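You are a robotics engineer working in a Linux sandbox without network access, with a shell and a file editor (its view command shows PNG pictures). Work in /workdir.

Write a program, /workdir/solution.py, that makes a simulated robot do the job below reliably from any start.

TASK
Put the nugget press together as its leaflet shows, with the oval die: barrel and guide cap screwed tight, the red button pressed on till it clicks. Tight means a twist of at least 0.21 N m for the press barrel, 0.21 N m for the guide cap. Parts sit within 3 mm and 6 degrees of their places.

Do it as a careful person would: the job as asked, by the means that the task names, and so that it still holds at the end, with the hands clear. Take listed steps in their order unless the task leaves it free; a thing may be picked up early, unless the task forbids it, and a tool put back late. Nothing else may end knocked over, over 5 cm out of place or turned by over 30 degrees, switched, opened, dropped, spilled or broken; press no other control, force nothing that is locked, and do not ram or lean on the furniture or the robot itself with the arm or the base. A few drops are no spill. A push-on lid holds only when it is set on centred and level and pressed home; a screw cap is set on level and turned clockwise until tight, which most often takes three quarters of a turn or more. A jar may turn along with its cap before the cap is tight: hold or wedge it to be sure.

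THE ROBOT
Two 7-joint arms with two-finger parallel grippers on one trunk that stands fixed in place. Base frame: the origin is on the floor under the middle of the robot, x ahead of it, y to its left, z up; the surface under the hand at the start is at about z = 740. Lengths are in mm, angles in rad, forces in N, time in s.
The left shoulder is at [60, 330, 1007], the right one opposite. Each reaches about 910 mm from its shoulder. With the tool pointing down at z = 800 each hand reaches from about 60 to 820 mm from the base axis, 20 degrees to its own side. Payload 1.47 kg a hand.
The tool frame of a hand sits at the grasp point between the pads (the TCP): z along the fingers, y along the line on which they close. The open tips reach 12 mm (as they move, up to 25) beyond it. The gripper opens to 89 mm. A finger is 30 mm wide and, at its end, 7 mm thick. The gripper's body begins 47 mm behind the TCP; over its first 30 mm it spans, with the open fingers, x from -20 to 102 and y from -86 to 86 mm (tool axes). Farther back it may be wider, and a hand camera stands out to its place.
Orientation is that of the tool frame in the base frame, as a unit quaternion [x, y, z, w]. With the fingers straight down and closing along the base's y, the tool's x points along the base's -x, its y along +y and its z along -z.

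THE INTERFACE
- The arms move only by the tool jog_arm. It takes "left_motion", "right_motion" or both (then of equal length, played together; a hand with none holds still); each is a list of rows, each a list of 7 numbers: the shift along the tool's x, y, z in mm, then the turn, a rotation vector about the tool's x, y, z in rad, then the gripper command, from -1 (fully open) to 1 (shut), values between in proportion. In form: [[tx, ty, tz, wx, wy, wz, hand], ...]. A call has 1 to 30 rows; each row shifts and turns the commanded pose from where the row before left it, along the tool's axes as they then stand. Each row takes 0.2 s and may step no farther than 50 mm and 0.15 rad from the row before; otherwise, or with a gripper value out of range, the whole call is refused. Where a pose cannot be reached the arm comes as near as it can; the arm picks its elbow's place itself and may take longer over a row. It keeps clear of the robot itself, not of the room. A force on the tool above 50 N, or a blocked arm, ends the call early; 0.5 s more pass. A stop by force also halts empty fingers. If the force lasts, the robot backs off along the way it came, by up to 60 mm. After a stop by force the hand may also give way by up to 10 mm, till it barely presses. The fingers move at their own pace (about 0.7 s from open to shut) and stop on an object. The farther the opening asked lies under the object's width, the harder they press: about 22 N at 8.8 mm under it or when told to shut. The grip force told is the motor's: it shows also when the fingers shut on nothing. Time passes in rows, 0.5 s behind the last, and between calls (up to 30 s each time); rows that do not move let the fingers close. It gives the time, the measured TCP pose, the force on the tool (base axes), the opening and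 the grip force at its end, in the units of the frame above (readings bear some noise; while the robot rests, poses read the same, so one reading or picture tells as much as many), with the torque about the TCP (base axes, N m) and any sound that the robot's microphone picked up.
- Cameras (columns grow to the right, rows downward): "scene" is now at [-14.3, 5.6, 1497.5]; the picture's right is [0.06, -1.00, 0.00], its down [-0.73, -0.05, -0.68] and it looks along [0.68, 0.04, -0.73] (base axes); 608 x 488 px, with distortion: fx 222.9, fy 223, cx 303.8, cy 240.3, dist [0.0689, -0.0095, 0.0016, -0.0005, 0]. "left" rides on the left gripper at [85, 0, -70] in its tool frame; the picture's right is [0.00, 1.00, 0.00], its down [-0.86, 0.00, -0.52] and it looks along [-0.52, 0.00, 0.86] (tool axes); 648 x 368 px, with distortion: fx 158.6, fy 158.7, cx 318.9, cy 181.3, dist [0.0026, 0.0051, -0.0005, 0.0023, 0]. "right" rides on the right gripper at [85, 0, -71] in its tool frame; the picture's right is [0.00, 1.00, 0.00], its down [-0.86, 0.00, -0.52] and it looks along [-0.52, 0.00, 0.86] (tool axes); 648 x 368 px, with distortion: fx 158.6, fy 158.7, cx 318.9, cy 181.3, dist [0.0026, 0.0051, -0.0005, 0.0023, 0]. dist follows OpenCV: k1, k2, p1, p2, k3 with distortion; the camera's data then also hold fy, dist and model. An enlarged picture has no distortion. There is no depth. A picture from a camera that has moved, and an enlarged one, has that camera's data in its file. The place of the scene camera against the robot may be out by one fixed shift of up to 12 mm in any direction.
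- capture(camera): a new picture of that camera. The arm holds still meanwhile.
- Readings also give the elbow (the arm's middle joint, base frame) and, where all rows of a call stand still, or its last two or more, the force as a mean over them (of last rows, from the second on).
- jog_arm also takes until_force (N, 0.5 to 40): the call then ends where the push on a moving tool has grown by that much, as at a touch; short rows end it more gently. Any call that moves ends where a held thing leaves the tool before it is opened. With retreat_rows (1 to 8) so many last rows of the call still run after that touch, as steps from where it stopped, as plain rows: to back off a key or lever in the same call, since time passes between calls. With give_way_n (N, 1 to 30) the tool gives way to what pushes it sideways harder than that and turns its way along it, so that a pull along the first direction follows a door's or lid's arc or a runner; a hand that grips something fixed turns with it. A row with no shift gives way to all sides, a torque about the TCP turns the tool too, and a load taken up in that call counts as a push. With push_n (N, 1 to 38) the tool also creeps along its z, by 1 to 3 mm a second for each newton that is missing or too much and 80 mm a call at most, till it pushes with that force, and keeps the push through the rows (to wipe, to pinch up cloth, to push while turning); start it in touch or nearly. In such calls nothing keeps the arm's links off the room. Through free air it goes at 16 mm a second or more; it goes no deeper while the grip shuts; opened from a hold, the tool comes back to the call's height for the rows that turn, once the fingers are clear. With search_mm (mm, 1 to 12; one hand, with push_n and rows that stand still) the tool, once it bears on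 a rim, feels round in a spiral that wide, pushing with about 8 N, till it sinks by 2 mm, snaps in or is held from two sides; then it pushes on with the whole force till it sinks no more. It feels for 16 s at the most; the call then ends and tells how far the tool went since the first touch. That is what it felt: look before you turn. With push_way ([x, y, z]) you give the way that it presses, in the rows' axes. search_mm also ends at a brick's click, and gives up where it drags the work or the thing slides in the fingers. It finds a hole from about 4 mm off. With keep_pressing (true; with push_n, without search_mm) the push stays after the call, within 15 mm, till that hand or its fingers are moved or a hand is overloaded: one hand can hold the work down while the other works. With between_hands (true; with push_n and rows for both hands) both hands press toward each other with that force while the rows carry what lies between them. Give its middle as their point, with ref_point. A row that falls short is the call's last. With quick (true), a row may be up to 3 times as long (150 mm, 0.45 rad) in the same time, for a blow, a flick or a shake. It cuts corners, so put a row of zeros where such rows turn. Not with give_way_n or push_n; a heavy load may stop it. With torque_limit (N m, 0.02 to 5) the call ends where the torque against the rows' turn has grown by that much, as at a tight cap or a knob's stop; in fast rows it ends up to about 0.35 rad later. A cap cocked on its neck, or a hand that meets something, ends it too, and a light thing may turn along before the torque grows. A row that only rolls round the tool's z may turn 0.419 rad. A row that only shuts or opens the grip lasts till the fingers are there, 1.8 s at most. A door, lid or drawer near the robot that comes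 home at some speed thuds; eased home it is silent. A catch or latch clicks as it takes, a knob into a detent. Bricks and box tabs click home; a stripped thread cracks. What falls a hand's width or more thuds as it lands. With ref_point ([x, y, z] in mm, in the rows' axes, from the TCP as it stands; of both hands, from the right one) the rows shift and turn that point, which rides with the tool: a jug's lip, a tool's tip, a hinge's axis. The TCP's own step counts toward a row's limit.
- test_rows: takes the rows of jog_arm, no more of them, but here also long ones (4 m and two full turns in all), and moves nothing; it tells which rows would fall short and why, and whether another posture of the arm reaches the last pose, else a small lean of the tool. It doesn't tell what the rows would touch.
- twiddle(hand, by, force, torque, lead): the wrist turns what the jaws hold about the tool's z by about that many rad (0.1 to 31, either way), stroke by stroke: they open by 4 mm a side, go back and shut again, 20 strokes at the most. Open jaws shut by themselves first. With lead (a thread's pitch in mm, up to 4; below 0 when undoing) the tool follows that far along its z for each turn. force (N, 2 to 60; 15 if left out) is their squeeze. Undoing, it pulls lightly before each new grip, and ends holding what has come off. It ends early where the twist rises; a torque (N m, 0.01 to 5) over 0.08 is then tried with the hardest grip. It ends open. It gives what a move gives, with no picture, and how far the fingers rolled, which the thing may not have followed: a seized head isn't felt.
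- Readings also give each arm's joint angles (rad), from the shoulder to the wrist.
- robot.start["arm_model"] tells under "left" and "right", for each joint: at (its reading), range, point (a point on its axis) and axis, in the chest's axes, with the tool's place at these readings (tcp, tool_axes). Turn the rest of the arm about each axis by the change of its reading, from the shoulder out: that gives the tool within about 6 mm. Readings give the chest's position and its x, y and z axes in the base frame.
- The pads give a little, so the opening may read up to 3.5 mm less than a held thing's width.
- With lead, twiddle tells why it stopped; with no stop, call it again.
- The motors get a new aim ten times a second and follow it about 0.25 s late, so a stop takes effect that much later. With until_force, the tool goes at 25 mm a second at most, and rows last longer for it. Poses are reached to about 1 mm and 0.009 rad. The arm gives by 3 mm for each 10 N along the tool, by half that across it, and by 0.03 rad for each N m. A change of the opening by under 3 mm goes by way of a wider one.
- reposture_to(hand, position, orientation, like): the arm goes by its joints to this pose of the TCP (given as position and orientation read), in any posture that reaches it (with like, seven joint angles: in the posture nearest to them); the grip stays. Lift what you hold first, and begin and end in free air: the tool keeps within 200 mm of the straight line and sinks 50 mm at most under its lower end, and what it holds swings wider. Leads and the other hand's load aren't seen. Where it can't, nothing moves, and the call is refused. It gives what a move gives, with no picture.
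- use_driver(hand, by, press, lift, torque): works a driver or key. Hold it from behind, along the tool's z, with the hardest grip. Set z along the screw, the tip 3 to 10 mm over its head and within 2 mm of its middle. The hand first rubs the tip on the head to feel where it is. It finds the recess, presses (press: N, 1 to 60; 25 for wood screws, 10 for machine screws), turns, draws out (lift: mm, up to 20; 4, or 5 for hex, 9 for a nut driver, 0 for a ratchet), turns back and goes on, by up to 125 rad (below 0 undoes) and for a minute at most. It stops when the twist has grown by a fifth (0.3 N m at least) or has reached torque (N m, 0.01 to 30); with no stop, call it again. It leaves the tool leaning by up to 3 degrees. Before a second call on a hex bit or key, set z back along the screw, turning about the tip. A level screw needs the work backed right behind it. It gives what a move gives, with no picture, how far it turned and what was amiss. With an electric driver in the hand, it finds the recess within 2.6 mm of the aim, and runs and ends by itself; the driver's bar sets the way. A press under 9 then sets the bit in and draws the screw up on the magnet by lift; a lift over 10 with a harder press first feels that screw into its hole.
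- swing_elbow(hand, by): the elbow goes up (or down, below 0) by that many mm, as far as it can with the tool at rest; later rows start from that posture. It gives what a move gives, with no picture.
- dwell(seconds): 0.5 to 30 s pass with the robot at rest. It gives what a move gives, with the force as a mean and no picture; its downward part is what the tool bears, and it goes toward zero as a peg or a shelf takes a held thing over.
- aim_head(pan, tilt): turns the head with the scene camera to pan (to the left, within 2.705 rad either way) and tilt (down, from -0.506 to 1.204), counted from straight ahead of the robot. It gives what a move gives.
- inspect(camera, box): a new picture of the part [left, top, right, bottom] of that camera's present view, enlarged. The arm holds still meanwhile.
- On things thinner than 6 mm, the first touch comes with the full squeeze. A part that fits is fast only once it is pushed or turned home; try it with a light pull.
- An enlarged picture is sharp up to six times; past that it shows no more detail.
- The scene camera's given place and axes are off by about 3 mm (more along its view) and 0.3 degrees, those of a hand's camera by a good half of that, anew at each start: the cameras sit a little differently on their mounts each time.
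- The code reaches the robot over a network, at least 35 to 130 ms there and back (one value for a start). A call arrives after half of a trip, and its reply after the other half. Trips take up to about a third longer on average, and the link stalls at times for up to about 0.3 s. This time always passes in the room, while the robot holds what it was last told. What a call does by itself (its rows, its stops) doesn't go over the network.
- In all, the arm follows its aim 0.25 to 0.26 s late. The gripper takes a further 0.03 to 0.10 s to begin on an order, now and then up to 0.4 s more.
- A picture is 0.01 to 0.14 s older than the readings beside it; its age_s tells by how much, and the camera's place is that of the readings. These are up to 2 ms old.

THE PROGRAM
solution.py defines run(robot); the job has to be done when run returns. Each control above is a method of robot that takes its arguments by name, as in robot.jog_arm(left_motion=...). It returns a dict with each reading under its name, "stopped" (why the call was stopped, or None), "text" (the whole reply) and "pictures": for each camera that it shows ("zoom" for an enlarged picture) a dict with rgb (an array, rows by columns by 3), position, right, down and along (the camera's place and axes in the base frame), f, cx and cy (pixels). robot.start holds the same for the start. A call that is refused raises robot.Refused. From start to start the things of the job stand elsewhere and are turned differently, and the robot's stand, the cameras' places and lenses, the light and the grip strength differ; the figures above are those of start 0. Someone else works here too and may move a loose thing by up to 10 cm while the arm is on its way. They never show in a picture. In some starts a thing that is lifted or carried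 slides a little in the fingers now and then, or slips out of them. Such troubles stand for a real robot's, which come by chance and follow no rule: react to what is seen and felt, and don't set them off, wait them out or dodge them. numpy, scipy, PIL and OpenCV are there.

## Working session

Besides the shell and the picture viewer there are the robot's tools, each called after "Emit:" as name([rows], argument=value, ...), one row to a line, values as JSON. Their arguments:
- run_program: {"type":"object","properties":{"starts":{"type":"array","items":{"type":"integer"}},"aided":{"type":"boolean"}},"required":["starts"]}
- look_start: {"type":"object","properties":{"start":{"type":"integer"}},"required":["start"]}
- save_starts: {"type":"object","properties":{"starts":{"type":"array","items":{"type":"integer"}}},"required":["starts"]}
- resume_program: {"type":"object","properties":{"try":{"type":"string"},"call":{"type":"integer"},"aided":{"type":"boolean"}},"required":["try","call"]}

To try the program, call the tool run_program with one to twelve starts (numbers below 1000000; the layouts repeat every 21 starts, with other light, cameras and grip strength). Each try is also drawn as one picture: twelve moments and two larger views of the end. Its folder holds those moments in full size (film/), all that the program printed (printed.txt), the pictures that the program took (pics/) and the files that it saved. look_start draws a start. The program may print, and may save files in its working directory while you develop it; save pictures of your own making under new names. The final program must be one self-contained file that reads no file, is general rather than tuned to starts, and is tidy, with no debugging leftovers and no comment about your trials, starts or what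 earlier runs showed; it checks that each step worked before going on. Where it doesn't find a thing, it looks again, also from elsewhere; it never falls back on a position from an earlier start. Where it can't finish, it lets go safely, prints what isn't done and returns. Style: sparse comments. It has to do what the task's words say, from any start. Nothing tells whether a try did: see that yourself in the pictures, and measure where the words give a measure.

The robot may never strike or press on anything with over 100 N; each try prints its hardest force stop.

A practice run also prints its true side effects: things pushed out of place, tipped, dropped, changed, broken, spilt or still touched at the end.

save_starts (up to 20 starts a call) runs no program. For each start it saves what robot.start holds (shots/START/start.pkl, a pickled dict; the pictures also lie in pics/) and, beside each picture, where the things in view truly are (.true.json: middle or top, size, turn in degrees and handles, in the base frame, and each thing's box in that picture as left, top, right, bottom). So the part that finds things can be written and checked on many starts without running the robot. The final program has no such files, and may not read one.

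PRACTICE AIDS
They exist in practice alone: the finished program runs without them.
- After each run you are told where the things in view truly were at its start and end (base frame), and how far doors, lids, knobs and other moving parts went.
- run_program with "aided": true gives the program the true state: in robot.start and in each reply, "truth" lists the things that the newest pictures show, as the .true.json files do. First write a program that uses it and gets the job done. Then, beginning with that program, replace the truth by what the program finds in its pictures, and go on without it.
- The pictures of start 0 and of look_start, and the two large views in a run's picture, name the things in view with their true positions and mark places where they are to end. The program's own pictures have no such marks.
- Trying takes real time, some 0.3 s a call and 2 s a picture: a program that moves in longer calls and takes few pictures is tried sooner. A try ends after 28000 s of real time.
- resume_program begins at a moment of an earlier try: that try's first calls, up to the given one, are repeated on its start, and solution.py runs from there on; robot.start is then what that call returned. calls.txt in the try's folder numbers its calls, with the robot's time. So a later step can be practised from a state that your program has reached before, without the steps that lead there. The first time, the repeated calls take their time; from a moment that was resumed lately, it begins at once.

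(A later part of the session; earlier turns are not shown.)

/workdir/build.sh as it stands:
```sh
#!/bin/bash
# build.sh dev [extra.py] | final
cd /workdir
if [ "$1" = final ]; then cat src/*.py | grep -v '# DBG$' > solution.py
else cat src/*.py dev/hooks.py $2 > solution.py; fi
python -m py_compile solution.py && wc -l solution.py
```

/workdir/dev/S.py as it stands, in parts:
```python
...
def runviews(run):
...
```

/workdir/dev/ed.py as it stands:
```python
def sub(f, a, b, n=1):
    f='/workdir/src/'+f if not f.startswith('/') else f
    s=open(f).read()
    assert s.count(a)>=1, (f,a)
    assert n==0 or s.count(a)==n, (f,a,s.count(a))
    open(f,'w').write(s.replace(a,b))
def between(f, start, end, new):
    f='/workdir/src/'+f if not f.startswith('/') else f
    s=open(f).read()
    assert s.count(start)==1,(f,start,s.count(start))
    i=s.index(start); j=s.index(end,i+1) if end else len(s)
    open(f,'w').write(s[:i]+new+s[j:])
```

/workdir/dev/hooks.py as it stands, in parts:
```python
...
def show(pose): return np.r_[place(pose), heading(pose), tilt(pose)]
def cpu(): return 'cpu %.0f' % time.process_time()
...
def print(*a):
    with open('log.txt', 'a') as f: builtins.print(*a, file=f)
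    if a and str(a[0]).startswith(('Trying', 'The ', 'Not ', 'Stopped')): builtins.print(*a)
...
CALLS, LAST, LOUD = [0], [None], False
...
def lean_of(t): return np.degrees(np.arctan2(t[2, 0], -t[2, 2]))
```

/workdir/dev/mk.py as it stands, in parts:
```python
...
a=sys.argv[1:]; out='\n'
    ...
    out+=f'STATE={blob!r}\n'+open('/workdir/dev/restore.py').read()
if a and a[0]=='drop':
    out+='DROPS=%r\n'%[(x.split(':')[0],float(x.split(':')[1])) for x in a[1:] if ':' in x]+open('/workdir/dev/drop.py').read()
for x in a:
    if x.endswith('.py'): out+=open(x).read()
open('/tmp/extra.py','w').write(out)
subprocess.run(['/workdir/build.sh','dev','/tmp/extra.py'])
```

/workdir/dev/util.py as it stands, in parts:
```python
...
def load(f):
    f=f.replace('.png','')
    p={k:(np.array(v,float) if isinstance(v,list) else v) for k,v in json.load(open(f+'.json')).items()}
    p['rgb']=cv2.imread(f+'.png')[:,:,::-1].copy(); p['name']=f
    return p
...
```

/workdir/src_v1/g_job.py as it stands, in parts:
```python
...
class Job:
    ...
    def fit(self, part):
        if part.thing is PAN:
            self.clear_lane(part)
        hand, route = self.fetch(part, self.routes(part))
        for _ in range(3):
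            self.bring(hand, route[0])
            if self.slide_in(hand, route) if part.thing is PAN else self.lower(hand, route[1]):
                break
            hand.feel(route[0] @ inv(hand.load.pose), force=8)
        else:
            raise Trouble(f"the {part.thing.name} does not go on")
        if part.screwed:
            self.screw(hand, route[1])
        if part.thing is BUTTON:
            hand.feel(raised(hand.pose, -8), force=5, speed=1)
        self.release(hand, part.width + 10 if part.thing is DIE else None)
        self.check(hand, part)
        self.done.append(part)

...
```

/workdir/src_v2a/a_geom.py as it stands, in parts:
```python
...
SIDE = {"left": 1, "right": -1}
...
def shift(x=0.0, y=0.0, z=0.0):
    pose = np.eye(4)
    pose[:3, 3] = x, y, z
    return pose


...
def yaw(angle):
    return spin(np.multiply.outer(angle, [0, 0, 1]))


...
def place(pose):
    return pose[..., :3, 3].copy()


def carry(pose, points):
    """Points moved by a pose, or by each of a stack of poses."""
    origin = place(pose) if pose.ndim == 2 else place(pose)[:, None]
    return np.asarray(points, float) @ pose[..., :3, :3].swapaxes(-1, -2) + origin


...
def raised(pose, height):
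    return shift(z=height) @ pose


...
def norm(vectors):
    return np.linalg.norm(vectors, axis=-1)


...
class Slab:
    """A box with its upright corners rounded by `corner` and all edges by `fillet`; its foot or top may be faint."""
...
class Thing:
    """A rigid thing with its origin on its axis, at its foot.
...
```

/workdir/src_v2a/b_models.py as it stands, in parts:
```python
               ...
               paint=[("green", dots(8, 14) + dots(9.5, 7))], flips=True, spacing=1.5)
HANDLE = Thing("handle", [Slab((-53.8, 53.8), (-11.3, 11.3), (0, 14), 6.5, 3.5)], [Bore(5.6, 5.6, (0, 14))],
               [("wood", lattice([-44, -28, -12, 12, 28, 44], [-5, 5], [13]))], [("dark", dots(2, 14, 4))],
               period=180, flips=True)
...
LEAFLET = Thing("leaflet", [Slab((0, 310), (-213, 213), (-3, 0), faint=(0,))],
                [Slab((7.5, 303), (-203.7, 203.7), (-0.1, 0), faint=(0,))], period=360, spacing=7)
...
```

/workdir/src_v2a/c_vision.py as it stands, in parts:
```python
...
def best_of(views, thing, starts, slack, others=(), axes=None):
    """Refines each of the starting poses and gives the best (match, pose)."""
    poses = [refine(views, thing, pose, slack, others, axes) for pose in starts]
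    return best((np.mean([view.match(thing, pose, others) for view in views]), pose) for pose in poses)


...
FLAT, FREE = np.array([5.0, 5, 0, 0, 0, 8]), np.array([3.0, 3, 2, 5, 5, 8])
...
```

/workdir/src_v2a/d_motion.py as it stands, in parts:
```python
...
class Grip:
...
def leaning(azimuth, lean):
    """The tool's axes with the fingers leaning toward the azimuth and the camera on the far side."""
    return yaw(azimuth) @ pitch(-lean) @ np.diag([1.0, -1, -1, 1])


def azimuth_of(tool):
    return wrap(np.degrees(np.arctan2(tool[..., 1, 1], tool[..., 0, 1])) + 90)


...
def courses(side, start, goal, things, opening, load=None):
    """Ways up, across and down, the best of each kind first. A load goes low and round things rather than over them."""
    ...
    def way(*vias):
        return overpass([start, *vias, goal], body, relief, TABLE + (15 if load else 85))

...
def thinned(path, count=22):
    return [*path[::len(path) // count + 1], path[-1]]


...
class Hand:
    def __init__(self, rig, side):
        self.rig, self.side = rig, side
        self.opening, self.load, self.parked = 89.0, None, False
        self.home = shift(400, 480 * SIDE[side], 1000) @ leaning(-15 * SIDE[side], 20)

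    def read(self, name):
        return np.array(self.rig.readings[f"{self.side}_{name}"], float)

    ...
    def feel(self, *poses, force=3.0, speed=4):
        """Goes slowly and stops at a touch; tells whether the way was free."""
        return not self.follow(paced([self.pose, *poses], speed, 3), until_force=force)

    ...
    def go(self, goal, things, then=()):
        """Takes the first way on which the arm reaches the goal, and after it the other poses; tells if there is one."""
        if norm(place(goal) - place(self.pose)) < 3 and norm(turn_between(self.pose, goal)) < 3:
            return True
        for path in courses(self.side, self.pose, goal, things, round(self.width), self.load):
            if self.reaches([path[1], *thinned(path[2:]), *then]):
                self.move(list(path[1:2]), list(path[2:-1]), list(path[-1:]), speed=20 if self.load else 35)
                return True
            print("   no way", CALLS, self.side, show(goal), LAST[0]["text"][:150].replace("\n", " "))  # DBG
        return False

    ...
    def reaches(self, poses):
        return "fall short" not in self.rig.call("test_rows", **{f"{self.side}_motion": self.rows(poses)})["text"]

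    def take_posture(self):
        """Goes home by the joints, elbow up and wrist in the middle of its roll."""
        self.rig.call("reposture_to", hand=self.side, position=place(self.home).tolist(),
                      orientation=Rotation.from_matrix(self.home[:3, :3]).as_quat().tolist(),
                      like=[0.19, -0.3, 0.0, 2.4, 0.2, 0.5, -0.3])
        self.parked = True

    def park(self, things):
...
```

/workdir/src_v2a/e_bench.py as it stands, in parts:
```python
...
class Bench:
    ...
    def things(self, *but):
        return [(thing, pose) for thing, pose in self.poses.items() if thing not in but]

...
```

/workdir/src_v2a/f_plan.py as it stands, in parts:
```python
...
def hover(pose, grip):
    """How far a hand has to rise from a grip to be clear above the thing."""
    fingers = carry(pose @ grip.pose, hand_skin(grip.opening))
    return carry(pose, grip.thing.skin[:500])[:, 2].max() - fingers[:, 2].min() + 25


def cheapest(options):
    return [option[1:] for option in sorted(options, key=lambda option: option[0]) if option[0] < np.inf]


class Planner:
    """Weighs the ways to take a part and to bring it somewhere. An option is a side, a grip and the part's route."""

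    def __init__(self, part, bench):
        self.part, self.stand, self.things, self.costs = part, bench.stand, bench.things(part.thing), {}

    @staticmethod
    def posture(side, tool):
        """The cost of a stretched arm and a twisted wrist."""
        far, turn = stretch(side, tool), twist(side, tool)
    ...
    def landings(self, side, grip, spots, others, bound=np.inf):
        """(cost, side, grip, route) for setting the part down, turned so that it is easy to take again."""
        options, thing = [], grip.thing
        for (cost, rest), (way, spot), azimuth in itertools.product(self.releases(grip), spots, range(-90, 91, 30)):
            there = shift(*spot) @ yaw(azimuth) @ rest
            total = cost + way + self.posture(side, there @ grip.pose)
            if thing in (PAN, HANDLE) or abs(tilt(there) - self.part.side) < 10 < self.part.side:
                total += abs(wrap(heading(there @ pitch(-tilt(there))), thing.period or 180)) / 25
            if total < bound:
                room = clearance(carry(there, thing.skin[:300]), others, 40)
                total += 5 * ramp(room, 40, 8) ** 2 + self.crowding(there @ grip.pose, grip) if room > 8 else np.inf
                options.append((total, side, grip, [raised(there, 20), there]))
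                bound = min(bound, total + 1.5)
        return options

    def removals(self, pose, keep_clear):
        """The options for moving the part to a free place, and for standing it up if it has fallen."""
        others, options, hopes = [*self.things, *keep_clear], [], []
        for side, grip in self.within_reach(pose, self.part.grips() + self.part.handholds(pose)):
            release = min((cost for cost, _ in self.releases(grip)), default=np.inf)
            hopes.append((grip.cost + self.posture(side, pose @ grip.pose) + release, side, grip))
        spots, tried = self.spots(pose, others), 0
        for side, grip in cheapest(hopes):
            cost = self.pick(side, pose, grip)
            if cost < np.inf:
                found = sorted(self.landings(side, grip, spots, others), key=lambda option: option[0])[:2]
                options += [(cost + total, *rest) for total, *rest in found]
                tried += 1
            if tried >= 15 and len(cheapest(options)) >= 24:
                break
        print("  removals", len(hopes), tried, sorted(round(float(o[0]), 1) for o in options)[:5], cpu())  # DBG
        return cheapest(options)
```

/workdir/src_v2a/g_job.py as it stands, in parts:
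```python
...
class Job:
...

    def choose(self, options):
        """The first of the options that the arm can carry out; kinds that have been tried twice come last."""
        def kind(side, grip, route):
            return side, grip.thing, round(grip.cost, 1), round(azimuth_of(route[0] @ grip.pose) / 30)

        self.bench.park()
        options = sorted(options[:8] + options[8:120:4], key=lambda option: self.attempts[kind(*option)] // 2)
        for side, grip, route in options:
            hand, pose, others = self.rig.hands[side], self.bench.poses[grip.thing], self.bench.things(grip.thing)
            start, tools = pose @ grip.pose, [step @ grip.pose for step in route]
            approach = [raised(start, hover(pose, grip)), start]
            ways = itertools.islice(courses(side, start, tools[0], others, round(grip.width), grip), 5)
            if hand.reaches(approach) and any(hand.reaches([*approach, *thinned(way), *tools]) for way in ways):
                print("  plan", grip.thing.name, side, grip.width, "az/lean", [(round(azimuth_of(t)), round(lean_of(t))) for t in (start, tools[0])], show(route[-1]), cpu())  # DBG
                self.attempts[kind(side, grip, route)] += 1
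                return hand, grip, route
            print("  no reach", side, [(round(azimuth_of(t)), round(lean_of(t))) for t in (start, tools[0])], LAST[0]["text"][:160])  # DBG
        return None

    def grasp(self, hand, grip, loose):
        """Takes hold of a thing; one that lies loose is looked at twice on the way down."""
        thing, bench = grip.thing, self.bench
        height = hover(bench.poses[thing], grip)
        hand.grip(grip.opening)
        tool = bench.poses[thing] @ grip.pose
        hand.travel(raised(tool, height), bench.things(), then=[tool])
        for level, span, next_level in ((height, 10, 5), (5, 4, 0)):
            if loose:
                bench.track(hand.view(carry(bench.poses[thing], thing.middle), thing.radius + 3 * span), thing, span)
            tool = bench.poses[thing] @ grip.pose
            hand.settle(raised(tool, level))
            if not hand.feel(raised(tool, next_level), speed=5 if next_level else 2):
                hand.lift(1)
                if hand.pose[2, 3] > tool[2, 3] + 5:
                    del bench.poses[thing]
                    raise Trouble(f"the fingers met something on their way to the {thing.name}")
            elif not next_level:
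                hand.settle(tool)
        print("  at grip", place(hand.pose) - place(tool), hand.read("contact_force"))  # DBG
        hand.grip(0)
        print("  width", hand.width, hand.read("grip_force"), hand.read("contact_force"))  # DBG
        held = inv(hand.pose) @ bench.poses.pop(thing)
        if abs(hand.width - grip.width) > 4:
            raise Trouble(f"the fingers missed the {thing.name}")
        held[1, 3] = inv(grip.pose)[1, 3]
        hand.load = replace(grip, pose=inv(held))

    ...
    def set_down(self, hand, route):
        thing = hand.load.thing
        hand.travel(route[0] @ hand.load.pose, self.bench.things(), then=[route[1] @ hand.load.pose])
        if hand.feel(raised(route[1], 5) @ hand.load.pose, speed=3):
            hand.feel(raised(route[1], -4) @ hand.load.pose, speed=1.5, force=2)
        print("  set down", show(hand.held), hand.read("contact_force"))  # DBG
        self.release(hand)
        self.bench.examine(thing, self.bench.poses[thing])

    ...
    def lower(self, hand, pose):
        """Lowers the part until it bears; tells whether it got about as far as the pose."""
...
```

```bash
cd /workdir; cat > dev/thandle.py <<'E'
exec(open('/workdir/dev/S.py').read())
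import os
cases=[]
for run in sorted(os.listdir('/workdir/runs')):
    if run[:3] not in('017','020','021','018') or not os.path.exists(f'/workdir/runs/{run}/log.pkl'): continue
    for l in runviews(run):
        if l.camera=='scene': continue
        d=dict(list(l.e['poses'].items())+l.e['load'])
        if 'handle' in d and norm(carry(d['handle'],HANDLE.middle)-l.e['point'])<3:
            cases.append((run,l,d['handle'],'held' if l.e['load'] else 'table'))
        elif 'handle' not in d and 'stand' in d and abs(l.e['point'][2]-900)<1 and norm(l.e['point'][:2]-place(d['stand'])[:2])<2:
            cases.append((run,l,d['stand']@shift(z=153)@yaw(90),'press'))
print(len(cases),Counter(c[3] for c in cases))
for L_,W,C,F in ((53.8,11.3,6.5,3.5),(53.8,11.15,6.5,3.5),(53.8,11.0,6.5,3.5),(54,11,5,3),(54,11,6.5,2.5),(53.8,11,6.5,4.5)):
    H=Thing("handle", [Slab((-L_, L_), (-W, W), (0, 14), C, F)], HANDLE.holes,HANDLE.paint,HANDLE.marks,period=180, flips=True)
    r={}
    for run,l,pose,kind in cases:
        others=[(t,p) for t,p in l.things if t is not HANDLE and t is not LEAFLET]
        m,p=best_of([l.v],H,[pose],FLAT if kind=='table' else [1.5,1.5,1,1,1,2],others)
        r.setdefault(kind,[]).append(m); l._v=None
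    print((L_,W,C,F),{k:np.percentile(v,[5,25,50]).round(2).tolist() for k,v in r.items()})
E
python dev/thandle.py
```

```text
107 Counter({'table': 62, 'press': 33, 'held': 12})
(53.8, 11.3, 6.5, 3.5) {'table': [0.13, 0.51, 0.57], 'held': [0.39, 0.5, 0.58], 'press': [0.59, 0.7, 0.73]}
(53.8, 11.15, 6.5, 3.5) {'table': [0.13, 0.56, 0.68], 'held': [0.44, 0.58, 0.63], 'press': [0.65, 0.68, 0.72]}
(53.8, 11.0, 6.5, 3.5) {'table': [0.12, 0.47, 0.68], 'held': [0.46, 0.61, 0.64], 'press': [0.47, 0.56, 0.62]}
(54, 11, 5, 3) {'table': [0.12, 0.57, 0.69], 'held': [0.46, 0.63, 0.66], 'press': [0.55, 0.64, 0.69]}
(54, 11, 6.5, 2.5) {'table': [0.12, 0.6, 0.72], 'held': [0.44, 0.61, 0.66], 'press': [0.63, 0.66, 0.71]}
(53.8, 11, 6.5, 4.5) {'table': [0.15, 0.42, 0.66], 'held': [0.5, 0.63, 0.64], 'press': [0.31, 0.38, 0.42]}
```

```bash
cd /workdir; sed -i 's/^for L_,W,C,F in .*/for L_,W,C,F in ((54,11.1,6.5,2.5),(54,11.1,6.5,3),(54,11.1,8,3),(54,11.15,8,2.7),(54,11.05,7,2.7)):/; s/\[5,25,50\]/[15,25,50]/' dev/thandle.py; python dev/thandle.py
```

```text
107 Counter({'table': 62, 'press': 33, 'held': 12})
(54, 11.1, 6.5, 2.5) {'table': [0.19, 0.53, 0.7], 'held': [0.45, 0.58, 0.67], 'press': [0.62, 0.64, 0.69]}
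(54, 11.1, 6.5, 3) {'table': [0.17, 0.57, 0.69], 'held': [0.48, 0.6, 0.65], 'press': [0.6, 0.64, 0.73]}
(54, 11.1, 8, 3) {'table': [0.18, 0.58, 0.71], 'held': [0.53, 0.62, 0.66], 'press': [0.63, 0.66, 0.73]}
(54, 11.15, 8, 2.7) {'table': [0.16, 0.53, 0.72], 'held': [0.48, 0.6, 0.66], 'press': [0.61, 0.64, 0.7]}
(54, 11.05, 7, 2.7) {'table': [0.18, 0.58, 0.73], 'held': [0.53, 0.62, 0.68], 'press': [0.64, 0.66, 0.7]}
```

```bash
cd /workdir; python - <<'E'
import sys; sys.path.insert(0,'dev')
from ed import *
sub('b_models.py','Slab((-53.8, 53.8), (-11.3, 11.3), (0, 14), 6.5, 3.5)','Slab((-54, 54), (-11.1, 11.1), (0, 14), 8, 3)')
sub('d_motion.py','shift(400, 480 * SIDE[side], 1000) @ leaning(-15 * SIDE[side], 20)','shift(540, 600 * SIDE[side], 1000) @ leaning(0, 10)')
sub('d_motion.py','like=[0.19, -0.3, 0.0, 2.4, 0.2, 0.5, -0.3]','like=[-1.0, 0.5, 0.7, 1.8, 0.3, 1.0, -0.3]')
sub('d_motion.py','elbow up and wrist in the middle of its roll','elbow up and out, wrist in the middle of its roll')
sub('f_plan.py','''    return [option[1:] for option in sorted(options, key=lambda option: option[0]) if option[0] < np.inf]''',
'''    return sorted((option for option in options if option[0] < np.inf), key=lambda option: option[0])''')
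sub('f_plan.py','An option is a side, a grip and the part\'s route.','An option is (cost, side, grip, route).')
sub('f_plan.py','for side, grip in cheapest(hopes):','for _, side, grip in cheapest(hopes):')
sub('f_plan.py','''                found = sorted(self.landings(side, grip, spots, others), key=lambda option: option[0])[:2]
''','''                found = cheapest(self.landings(side, grip, spots, others))[:2]
''')
sub('f_plan.py','len(cheapest(options)) >= 24','len(options) >= 24')
sub('f_plan.py','"""(cost, side, grip, route) for setting the part down','"""The options for setting the part down')
between('g_job.py','    def choose(self, options):','    def grasp(','''    def choose(self, options):
        """The first of the options that the arm can carry out; kinds that have been tried before cost more."""
        def kind(_, side, grip, route):
            return side, grip.thing, round(grip.cost, 1), round(azimuth_of(route[0] @ grip.pose) / 30)

        self.bench.park()
        options = sorted(options, key=lambda option: option[0] + self.attempts[kind(*option)] ** 2)
        for option in options[:8] + options[8:120:4]:
            _, side, grip, route = option
            hand, pose, others = self.rig.hands[side], self.bench.poses[grip.thing], self.bench.things(grip.thing)
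            start, tools = pose @ grip.pose, [step @ grip.pose for step in route]
            above = raised(start, hover(pose, grip))
            approach = next(courses(side, hand.pose, above, self.bench.things(), round(grip.opening)))
            approach = [*thinned(approach[1:], 7), start]
            ways = itertools.islice(courses(side, start, tools[0], others, round(grip.width), grip), 5)
            if hand.reaches(approach) and any(hand.reaches([*approach, *thinned(way[1:], 15), *tools]) for way in ways):
                print("  plan", grip.thing.name, side, grip.width, "az/lean", [(round(azimuth_of(t)), round(lean_of(t))) for t in (start, tools[0])], show(route[-1]), cpu())  # DBG
                self.attempts[kind(*option)] += 1
                return hand, grip, route
            print("  no reach", side, [(round(azimuth_of(t)), round(lean_of(t))) for t in (start, tools[0])], LAST[0]["text"][:160])  # DBG
        return None

''')
sub('g_job.py','''        if hand.feel(raised(route[1], 5) @ hand.load.pose, speed=3):
            hand.feel(raised(route[1], -4) @ hand.load.pose, speed=1.5, force=2)
''','''        self.lower(hand, route[1])
''')
sub('d_motion.py','''LAST[0]["text"][:150].replace("\\n", " "))  # DBG''','''self.read("joint angles").round(2).tolist(), LAST[0]["text"][22:130].replace("\\n", " "))  # DBG''')
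E
python dev/mk.py resume 021_start1 584 7
```

```text
1843 solution.py
```

Emit:
resume_program(try="021_start1", call=584, aided=true)

```text
start 1: the program ran to its end; ended at 2925 s after 1033 calls; force stops 0; side effects: none; picture: runs/023_start1/film.png
truly, at the start (base frame, mm): catch pan middle [707.0, -238.0, 751.0], turned -103.0 degrees; oval die middle [566.0, 51.0, 758.0], turned -75.0 degrees; press piston middle [709.0, 159.0, 801.0], turned -83.0 degrees; portion sleeve middle [535.0, -34.0, 747.0], turned -129.0 degrees; press handle middle [571.0, -277.0, 747.0], turned -21.0 degrees; press barrel middle [688.0, 49.0, 773.0], turned 33.0 degrees; guide cap middle [555.0, -185.0, 753.0], turned -105.0 degrees; handle button middle [711.0, -328.0, 748.0], turned 69.0 degrees; noodle die middle [573.0, 137.0, 758.0], turned -95.0 degrees; die board middle [570.0, 94.0, 747.0], turned -95.0 degrees; nugget press stand middle [713.0, -70.0, 772.0], turned -90.0 degrees; enamel pot cover middle [598.0, 340.0, 761.0], turned -90.0 degrees
truly, at the end (base frame, mm): catch pan middle [710.0, -68.0, 765.0], turned -89.0 degrees; portion sleeve middle [723.0, -69.0, 886.0], turned -128.0 degrees; press handle middle [613.0, -70.0, 751.0], turned 87.0 degrees; press barrel middle [723.0, -70.0, 829.0], turned 33.0 degrees; guide cap middle [723.0, -70.0, 866.0], turned -83.0 degrees; handle button middle [723.0, -69.0, 916.0], turned 160.0 degrees; gold divider middle [568.0, -607.0, 768.0], turned -90.0 degrees; gold divider middle [568.0, -637.0, 768.0], turned -90.0 degrees; divider holder middle [568.0, -622.0, 749.0], turned -90.0 degrees; charcoal cartridge middle [588.0, 530.0, 761.0], turned -90.0 degrees; party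 box cover middle [628.0, -472.0, 757.0], turned 0.0 degrees; filter bowl middle [723.0, 597.0, 772.0], turned -90.0 degrees; oil filter pot middle [723.0, 425.0, 790.0], turned -90.0 degrees; roll rack middle [730.0, -760.0, 749.0], turned 0.0 degrees; enamel pot cover middle [598.0, 340.0, 761.0], turned -90.0 degrees; oil pot leaflet middle [899.0, 445.0, 873.0], turned -90.0 degrees
Trying again: the handle does not go on.
Trying again: the handle does not go on.
Trying again: the handle does not go on.
Trying again: the handle does not go on.
Trying again: the handle slipped from the fingers.
Trying again: the handle does not go on.
Trying again: the handle does not go on.
Trying again: the handle does not go on.
Trying again: the handle does not go on.
Trying again: the handle slipped from the fingers.
Trying again: no hand can take the handle.
Stopped: the handle could not be put in its place.
Not in place: handle.
```

```bash
cd /workdir; dev/lg 023_start1 200 | grep -v lowered | head -90
```

```text
button [584] cpu 1 1239.8
  standing 0.84 [ 693.8 -228.1  740.     0.     0. ] cpu 4
  examine button 0.84 [ 695.1 -226.9  740.4    7.2    0.5] [605] cpu 6
      true handle button [695.0, -227.0, 748.0] 128.0 0 [740.0, 756.0]
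  options 925 [0.7, 0.7, 0.7] cpu 8
  plan button right 21 az/lean [(27, 35), (60, 35)] [723.1 -69.8 908.   40.    0. ] cpu 9
  track button 0.78 [ 695.3 -226.7  740.4    7.3    0.5]
      true handle button [695.0, -227.0, 748.0] 128.0 0 [740.0, 756.0]
  track button 0.82 [ 695.3 -227.   740.4    7.2    0.5]
      true handle button [695.0, -227.0, 748.0] 128.0 0 [740.0, 756.0]
  held 0.82 [722.1 -70.4 933.5  39.9   0.3] was [722.2 -70.2 934.   39.9   0.4]
      true handle button [722.0, -70.0, 942.0] 160.0 0 [933.0, 950.0]
   #643 heard snap
  examine button 0.81 [723.1 -69.8 907.9   0.    1.1] [655] cpu 12
      true handle button [723.0, -70.0, 916.0] 161.0 0 [908.0, 924.0]
  examine catch pan 0.55 [723.9 -69.7 754.2   0.4   0.3] [663] cpu 37
      true catch pan [710.0, -68.0, 765.0] -89.0 0 [754.0, 777.0]
   no way [664] right [635.    4.2 980.6 -40.  135. ] [1.0, 0.56, -0.27, 1.94, 1.76, -0.4, -1.09] short: row 7, 8, 9 (row 7: the arm is stretched; short by 15.0 mm and 0.052 rad; another posture of th
   no way [665] right [635.    4.2 980.6 -40.  135. ] [1.0, 0.56, -0.27, 1.94, 1.76, -0.4, -1.09] short: row 7, 8, 9 (row 7: the arm is stretched; short by 17.0 mm and 0.052 rad; another posture of th
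   no way [666] right [635.    4.2 980.6 -40.  135. ] [1.0, 0.56, -0.27, 1.94, 1.76, -0.4, -1.09] short: row 7, 8, 9, 10 (row 7: the arm is stretched; short by 18.0 mm and 0.07 rad; another posture of
   no way [667] right [635.    4.2 980.6 -40.  135. ] [1.0, 0.56, -0.27, 1.94, 1.76, -0.4, -1.09] short: row 8, 9, 10 (row 8: the arm is stretched; short by 14.0 mm and 0.052 rad; another posture of t
   no way [668] right [635.    4.2 980.6 -40.  135. ] [1.0, 0.56, -0.27, 1.94, 1.76, -0.4, -1.09] short: row 7, 9, 14 (row 7: the arm is stretched; short by 11.0 mm and 0.105 rad; another posture of t
   no way [669] right [635.    4.2 980.6 -40.  135. ] [1.0, 0.56, -0.27, 1.94, 1.76, -0.4, -1.09] short: row 9, 10, 11 (row 9: the arm is stretched; short by 25.0 mm and 0.07 rad; another posture of t
   no way [670] right [635.    4.2 980.6 -40.  135. ] [1.0, 0.56, -0.27, 1.94, 1.76, -0.4, -1.09] short: row 9, 10, 11, 12, 13, 14 (row 9: the arm is stretched; short by 8.0 mm and 0.0 rad; another po
   no way [671] right [635.    4.2 980.6 -40.  135. ] [1.0, 0.56, -0.27, 1.94, 1.76, -0.4, -1.09] short: row 11, 12, 13, 14 (row 11: the arm is stretched; short by 5.0 mm and 0.017 rad; another postur
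   no way [672] right [635.    4.2 980.6 -40.  135. ] [1.0, 0.56, -0.27, 1.94, 1.76, -0.4, -1.09] short: row 11, 12, 13, 14 (row 11: the arm is stretched; short by 26.0 mm and 0.052 rad; another postu
   no way [673] right [635.    4.2 980.6 -40.  135. ] [1.0, 0.56, -0.27, 1.94, 1.76, -0.4, -1.09] short: row 8, 9, 10 (row 8: the arm is stretched; short by 19.0 mm and 0.052 rad; another posture of t
   no way [674] right [635.    4.2 980.6 -40.  135. ] [1.0, 0.56, -0.27, 1.94, 1.76, -0.4, -1.09] short: row 12, 13, 14 (row 12: the arm is stretched; short by 14.0 mm and 0.052 rad; another posture o
   no way [675] right [635.    4.2 980.6 -40.  135. ] [1.0, 0.56, -0.27, 1.94, 1.76, -0.4, -1.09] short: row 6, 7, 10, 11, 12, 13 (row 6: the arm is stretched; short by 6.0 mm and 0.052 rad; another p
   no way [676] right [635.    4.2 980.6 -40.  135. ] [1.0, 0.56, -0.27, 1.94, 1.76, -0.4, -1.09] short: row 8, 9, 10, 11, 12, 13 (row 8: joint 6 at its end (1 is at the shoulder); short by 1.0 mm and
   no way [677] right [ 540. -600. 1000.    0.  170.] [1.0, 0.56, -0.27, 1.94, 1.76, -0.4, -1.09] short: row 17, 18 (row 17: joint 6, 7 at its end (1 is at the shoulder); short by 20.0 mm and 0.017 ra
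   no way [678] right [ 540. -600. 1000.    0.  170.] [1.0, 0.56, -0.27, 1.94, 1.76, -0.4, -1.09] short: row 17, 18 (row 17: joint 6, 7 at its end (1 is at the shoulder); short by 22.0 mm and 0.017 ra
   no way [679] right [ 540. -600. 1000.    0.  170.] [1.0, 0.56, -0.27, 1.94, 1.76, -0.4, -1.09] short: row 17, 18 (row 17: joint 6, 7 at its end (1 is at the shoulder); short by 27.0 mm and 0.0 rad;
  examine handle 0.19 [723.5 -89.5 929.7 -23.1  64.8] [690] cpu 98
      true press handle [573.0, -97.0, 747.0] 10.0 0 [740.0, 754.0]
handle [690] cpu 98 1407.7
  standing 0.74 [571.1 -98.1 740.   10.2   0. ] cpu 102
  examine handle 0.71 [572.6 -97.4 740.    9.8   0.3] [705] cpu 105
      true press handle [573.0, -97.0, 747.0] 10.0 0 [740.0, 754.0]
  options 6 [2.6, 2.8, 2.8] cpu 106
  plan handle right 22 az/lean [(10, 42), (90, 42)] [723.1 -69.8 893.   90.    0. ] cpu 106
  track handle 0.73 [572.5 -97.3 740.    9.8   0.3]
      true press handle [573.0, -97.0, 747.0] 10.0 0 [740.0, 754.0]
  track handle 0.7 [572.9 -97.2 740.    9.8   0.3]
      true press handle [573.0, -97.0, 747.0] 10.0 0 [740.0, 754.0]
  held 0.66 [723.8 -70.8 935.6  89.8   0.1] was [723.9 -70.7 935.5  89.7   0.1]
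      true press handle [724.0, -71.0, 943.0] 90.0 1 [935.0, 950.0]
  held 0.68 [723.1 -69.6 933.5  90.3   0.3] was [723.1 -69.7 933.5  90.2   0.3]
      true press handle [723.0, -69.0, 941.0] 90.0 1 [933.0, 948.0]
  held 0.68 [722.8 -69.6 934.8  89.8   0.3] was [722.8 -69.6 934.7  89.8   0.3]
      true press handle [723.0, -70.0, 942.0] 90.0 1 [935.0, 949.0]
  held 0.68 [721.3 -69.1 933.7  89.8   0.3] was [721.3 -69.1 933.6  89.8   0.2]
      true press handle [721.0, -69.0, 941.0] 90.0 1 [933.0, 948.0]
  held 0.68 [723.6 -67.5 934.5  90.    0.3] was [723.6 -67.5 934.5  89.9   0.4]
      true press handle [724.0, -67.0, 941.0] 90.0 1 [934.0, 949.0]
  held 0.59 [723.3 -70.9 933.3  90.    1.4] was [723.5 -70.9 933.8  90.1   0.3]
      true press handle [724.0, -71.0, 938.0] 90.0 2 [929.0, 947.0]
  slid? 0.66 [723.4 -70.9 932.1  90.1   0.9]
TROUBLE [797] [('right', array([723. , -79.4, 966.6,  90.5, 137.2]), 21.7)]
Trying again: the handle does not go on.
handle [797] cpu 111 1607.8
  set down [ 672.2 -200.   741.3    0.3    0.8] [ 0.2 -0.1  1. ]
  examine handle 0.72 [ 672.5 -200.1  740.1    0.2    0.5] [813] cpu 114
      true press handle [673.0, -200.0, 747.0] 0.0 0 [740.0, 754.0]
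  options 6 [2.7, 2.8, 2.8] cpu 115
  plan handle right 22 az/lean [(0, 35), (90, 35)] [723.1 -69.8 893.   90.    0. ] cpu 115
  track handle 0.73 [ 672.6 -200.   740.1    0.2    0.5]
      true press handle [673.0, -200.0, 747.0] 0.0 0 [740.0, 754.0]
  track handle 0.75 [ 672.3 -200.1  740.1    0.2    0.5]
      true press handle [673.0, -200.0, 747.0] 0.0 0 [740.0, 754.0]
  held 0.66 [723.7 -71.1 934.5  89.4   0.1] was [723.8 -71.  934.6  89.7   0.3]
      true press handle [724.0, -71.0, 941.0] 90.0 1 [934.0, 949.0]
  held 0.69 [722.6 -69.9 934.4  90.    0.6] was [722.6 -69.9 934.4  90.    0.6]
      true press handle [723.0, -70.0, 941.0] 90.0 1 [934.0, 949.0]
  held 0.68 [722.5 -70.5 933.5  90.4   0.2] was [722.5 -70.5 933.6  90.4   0.2]
      true press handle [723.0, -70.0, 941.0] 91.0 1 [933.0, 948.0]
  held 0.68 [721.7 -70.2 933.8  90.1   0.4] was [721.6 -70.2 933.8  90.1   0.5]
      true press handle [722.0, -70.0, 941.0] 90.0 0 [933.0, 948.0]
  held 0.67 [721.4 -69.9 933.8  90.1   0.2] was [721.4 -69.9 933.9  90.    0.1]
      true press handle [722.0, -70.0, 941.0] 90.0 1 [933.0, 948.0]
  held 0.65 [723.5 -71.2 934.   90.    0.4] was [723.5 -71.2 934.   90.    0.3]
      true press handle [724.0, -71.0, 941.0] 90.0 1 [933.0, 948.0]
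TROUBLE [905] [('right', array([722.6, -74.3, 963.9,  90.2, 144.8]), 21.9)]
Trying again: the handle does not go on.
handle [905] cpu 119 1770.2
  set down [ 673.7 -198.8  740.    -0.1    0.5] [-0.8  0.4  1.2]
  examine handle 0.73 [ 674.1 -198.8  739.8   -0.2    0.7] [921] cpu 123
      true press handle [674.0, -199.0, 747.0] 0.0 0 [740.0, 754.0]
  options 6 [2.7, 2.8, 2.8] cpu 125
  plan handle right 22 az/lean [(0, 49), (90, 49)] [723.1 -69.8 893.   90.    0. ] cpu 125
```

```bash
cd /workdir; python - <<'E'
import sys; sys.path.insert(0,'dev')
from ed import *
between('/workdir/dev/mk.py',"if a and a[0]=='drop':","for x in a:",'''if a and a[0]=='drop':
    plan={}
    for x in a[1:]:
        if '=' in x:
            st,rest=x.split('='); key=pickle.load(open(f'/workdir/shots/{int(st)%21}/start.pkl','rb'))['left_position']
            plan[tuple(key)]=[(y.split(':')[0],float(y.split(':')[1])) for y in rest.split(',')]
    out+='DROPS=%r\\nPLAN=%r\\n'%([(x.split(':')[0],float(x.split(':')[1])) for x in a[1:] if ':' in x and '=' not in x],plan)+open('/workdir/dev/drop.py').read()
''')
open('/workdir/dev/drop.py','a').write('''
_run = run
def run(robot):
    if PLAN:
        key = min(PLAN, key=lambda k: norm(np.subtract(k, robot.start['left_position'])))
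        DROPS.extend(PLAN[key]); print('   drops', DROPS)
    _run(robot)
''')
E
python dev/mk.py drop 12=pan:0.5,piston:0.6 13=die:0.4,cap:0.5 14=barrel:0.4,sleeve:0.5 15=die:0.75,cap:0.8
```

```text
1856 solution.py
```

Emit:
run_program(starts=[12,13,14,15], aided=true)

```text
start 12: the program ran to its end; ended at 1461 s after 709 calls; force stops 0; side effects: none; picture: runs/024_start12/film.png
truly, at the start (base frame, mm): catch pan middle [730.0, -151.0, 751.0], turned -92.0 degrees; oval die middle [584.0, 105.0, 758.0], turned -63.0 degrees; press piston middle [674.0, 182.0, 801.0], turned 103.0 degrees; portion sleeve middle [513.0, -21.0, 747.0], turned 40.0 degrees; press handle middle [680.0, -260.0, 747.0], turned -168.0 degrees; press barrel middle [706.0, 99.0, 773.0], turned -83.0 degrees; guide cap middle [586.0, -101.0, 753.0], turned 94.0 degrees; handle button middle [540.0, -174.0, 748.0], turned -11.0 degrees; noodle die middle [575.0, 190.0, 758.0], turned -83.0 degrees; die board middle [580.0, 148.0, 747.0], turned -83.0 degrees; enamel pot cover middle [598.0, 390.0, 761.0], turned -90.0 degrees; party box cover middle [628.0, -422.0, 757.0], turned 0.0 degrees; nugget press stand middle [713.0, -20.0, 772.0], turned -90.0 degrees
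truly, at the end (base frame, mm): catch pan middle [709.0, -21.0, 765.0], turned -90.0 degrees; oval die middle [723.0, -20.0, 793.0], turned -90.0 degrees; press piston middle [723.0, -20.0, 857.0], turned -74.0 degrees; portion sleeve middle [723.0, -20.0, 886.0], turned 40.0 degrees; press handle middle [724.0, -20.0, 900.0], turned -90.0 degrees; press barrel middle [723.0, -20.0, 829.0], turned -68.0 degrees; guide cap middle [723.0, -20.0, 866.0], turned 114.0 degrees; handle button middle [723.0, -20.0, 916.0], turned -21.0 degrees; gold divider middle [568.0, -587.0, 768.0], turned -90.0 degrees; gold divider middle [568.0, -557.0, 768.0], turned -90.0 degrees; charcoal cartridge middle [588.0, 580.0, 761.0], turned -90.0 degrees; divider holder middle [568.0, -572.0, 749.0], turned -90.0 degrees; filter bowl middle [723.0, 647.0, 772.0], turned -90.0 degrees; oil filter pot middle [723.0, 475.0, 790.0], turned -90.0 degrees; party box cover middle [628.0, -422.0, 757.0], turned 0.0 degrees; enamel pot cover middle [598.0, 390.0, 761.0], turned -90.0 degrees
Trying again: the catch pan slipped from the fingers (test).
Trying again: the piston slipped from the fingers (test).
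The press is put together.

start 13: the program ran to its end; ended at 1335 s after 691 calls; force stops 0; side effects: none; picture: runs/024_start13/film.png
truly, at the start (base frame, mm): catch pan middle [689.0, -95.0, 751.0], turned -89.0 degrees; oval die middle [597.0, 153.0, 758.0], turned -67.0 degrees; press piston middle [727.0, 242.0, 801.0], turned -118.0 degrees; portion sleeve middle [812.0, -234.0, 747.0], turned -112.0 degrees; press handle middle [576.0, 36.0, 747.0], turned 35.0 degrees; press barrel middle [691.0, 151.0, 773.0], turned 157.0 degrees; guide cap middle [684.0, -189.0, 753.0], turned 6.0 degrees; handle button middle [619.0, -195.0, 748.0], turned 100.0 degrees; noodle die middle [593.0, 239.0, 758.0], turned -87.0 degrees; die board middle [595.0, 196.0, 747.0], turned -87.0 degrees; enamel pot cover middle [598.0, 440.0, 761.0], turned -90.0 degrees; gauze strainer middle [726.0, 362.0, 752.0], turned -90.0 degrees; party box cover middle [628.0, -372.0, 757.0], turned 0.0 degrees; nugget press stand middle [713.0, 30.0, 772.0], turned -90.0 degrees; oil filter pot middle [723.0, 525.0, 790.0], turned -90.0 degrees
truly, at the end (base frame, mm): catch pan middle [710.0, 30.0, 765.0], turned -90.0 degrees; oval die middle [723.0, 30.0, 793.0], turned -94.0 degrees; press piston middle [723.0, 30.0, 857.0], turned -118.0 degrees; portion sleeve middle [723.0, 31.0, 886.0], turned -111.0 degrees; press handle middle [723.0, 30.0, 900.0], turned 90.0 degrees; press barrel middle [723.0, 30.0, 829.0], turned 167.0 degrees; guide cap middle [723.0, 30.0, 866.0], turned 55.0 degrees; handle button middle [723.0, 30.0, 916.0], turned 100.0 degrees; gold divider middle [568.0, -537.0, 768.0], turned -90.0 degrees; gold divider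 middle [568.0, -507.0, 768.0], turned -90.0 degrees; charcoal cartridge middle [588.0, 630.0, 761.0], turned -90.0 degrees; divider holder middle [568.0, -522.0, 749.0], turned -90.0 degrees; oil filter pot middle [723.0, 525.0, 790.0], turned -90.0 degrees; enamel pot cover middle [598.0, 440.0, 761.0], turned -90.0 degrees; filter bowl middle [723.0, 697.0, 772.0], turned -90.0 degrees; roll rack middle [730.0, -660.0, 749.0], turned 0.0 degrees
Trying again: the oval die slipped from the fingers (test).
Trying again: the guide cap slipped from the fingers (test).
The press is put together.

start 14: the program ran to its end; ended at 1542 s after 815 calls; force stops 0; side effects: none; picture: runs/024_start14/film.png
truly, at the start (base frame, mm): catch pan middle [719.0, -212.0, 751.0], turned -89.0 degrees; oval die middle [629.0, 55.0, 758.0], turned -72.0 degrees; press piston middle [728.0, 87.0, 801.0], turned -55.0 degrees; portion sleeve middle [636.0, -220.0, 747.0], turned -75.0 degrees; press handle middle [722.0, -306.0, 747.0], turned -163.0 degrees; press barrel middle [582.0, -80.0, 773.0], turned -126.0 degrees; guide cap middle [553.0, -181.0, 753.0], turned -135.0 degrees; handle button middle [542.0, -267.0, 748.0], turned -162.0 degrees; noodle die middle [633.0, 141.0, 758.0], turned -92.0 degrees; die board middle [631.0, 98.0, 747.0], turned -92.0 degrees; enamel pot cover middle [598.0, 340.0, 761.0], turned -90.0 degrees; party box cover middle [628.0, -472.0, 757.0], turned 0.0 degrees; gauze strainer middle [726.0, 262.0, 752.0], turned -90.0 degrees; gold divider middle [568.0, -607.0, 768.0], turned -90.0 degrees; nugget press stand middle [713.0, -70.0, 772.0], turned -90.0 degrees; gold divider middle [568.0, -637.0,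 768.0], turned -90.0 degrees
truly, at the end (base frame, mm): catch pan middle [710.0, -70.0, 765.0], turned -90.0 degrees; oval die middle [723.0, -70.0, 793.0], turned -93.0 degrees; press piston middle [724.0, -69.0, 857.0], turned -55.0 degrees; portion sleeve middle [723.0, -70.0, 886.0], turned -15.0 degrees; press handle middle [724.0, -70.0, 900.0], turned -90.0 degrees; press barrel middle [723.0, -70.0, 829.0], turned -119.0 degrees; guide cap middle [723.0, -70.0, 866.0], turned -116.0 degrees; handle button middle [724.0, -69.0, 916.0], turned -164.0 degrees; gold divider middle [568.0, -607.0, 768.0], turned -90.0 degrees; gold divider middle [568.0, -637.0, 768.0], turned -90.0 degrees; divider holder middle [568.0, -622.0, 749.0], turned -90.0 degrees; charcoal cartridge middle [588.0, 530.0, 761.0], turned -90.0 degrees; filter bowl middle [723.0, 597.0, 772.0], turned -90.0 degrees; party box cover middle [628.0, -472.0, 757.0], turned 0.0 degrees; oil filter pot middle [723.0, 425.0, 790.0], turned -90.0 degrees; roll rack middle [730.0, -760.0, 749.0], turned 0.0 degrees
Trying again: the barrel slipped from the fingers (test).
Trying again: the sleeve slipped from the fingers (test).
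The press is put together.

start 15: the program ran to its end; ended at 1712 s after 800 calls; force stops 0; side effects: none; picture: runs/024_start15/film.png
truly, at the start (base frame, mm): catch pan middle [730.0, -128.0, 751.0], turned -88.0 degrees; oval die middle [595.0, 180.0, 758.0], turned -60.0 degrees; press piston middle [728.0, 243.0, 801.0], turned -119.0 degrees; portion sleeve middle [643.0, -154.0, 747.0], turned 56.0 degrees; press handle middle [724.0, -203.0, 747.0], turned -174.0 degrees; press barrel middle [738.0, 157.0, 773.0], turned -75.0 degrees; guide cap middle [571.0, -2.0, 753.0], turned 34.0 degrees; handle button middle [549.0, -199.0, 748.0], turned -10.0 degrees; noodle die middle [580.0, 265.0, 758.0], turned -80.0 degrees; die board middle [588.0, 222.0, 747.0], turned -80.0 degrees; enamel pot cover middle [598.0, 440.0, 761.0], turned -90.0 degrees; party box cover middle [628.0, -372.0, 757.0], turned 0.0 degrees; nugget press stand middle [713.0, 30.0, 772.0], turned -90.0 degrees; gauze strainer middle [726.0, 362.0, 752.0], turned -90.0 degrees; gold divider middle [568.0, -507.0, 768.0], turned -90.0 degrees
truly, at the end (base frame, mm): catch pan middle [710.0, 31.0, 765.0], turned -90.0 degrees; oval die middle [723.0, 30.0, 793.0], turned -90.0 degrees; press piston middle [722.0, 30.0, 857.0], turned -120.0 degrees; portion sleeve middle [723.0, 30.0, 886.0], turned 18.0 degrees; press handle middle [723.0, 30.0, 900.0], turned -90.0 degrees; press barrel middle [723.0, 30.0, 829.0], turned -85.0 degrees; guide cap middle [723.0, 30.0, 866.0], turned -83.0 degrees; handle button middle [722.0, 30.0, 916.0], turned -5.0 degrees; gold divider middle [568.0, -537.0, 768.0], turned -90.0 degrees; gold divider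 middle [568.0, -507.0, 768.0], turned -90.0 degrees; charcoal cartridge middle [588.0, 630.0, 761.0], turned -90.0 degrees; divider holder middle [568.0, -522.0, 749.0], turned -90.0 degrees; oil filter pot middle [723.0, 525.0, 790.0], turned -90.0 degrees; enamel pot cover middle [598.0, 440.0, 761.0], turned -90.0 degrees; filter bowl middle [723.0, 697.0, 772.0], turned -90.0 degrees; roll rack middle [730.0, -660.0, 749.0], turned 0.0 degrees
Trying again: the oval die slipped from the fingers (test).
Trying again: the guide cap slipped from the fingers (test).
Trying again: the button is not where it was.
The press is put together.
```

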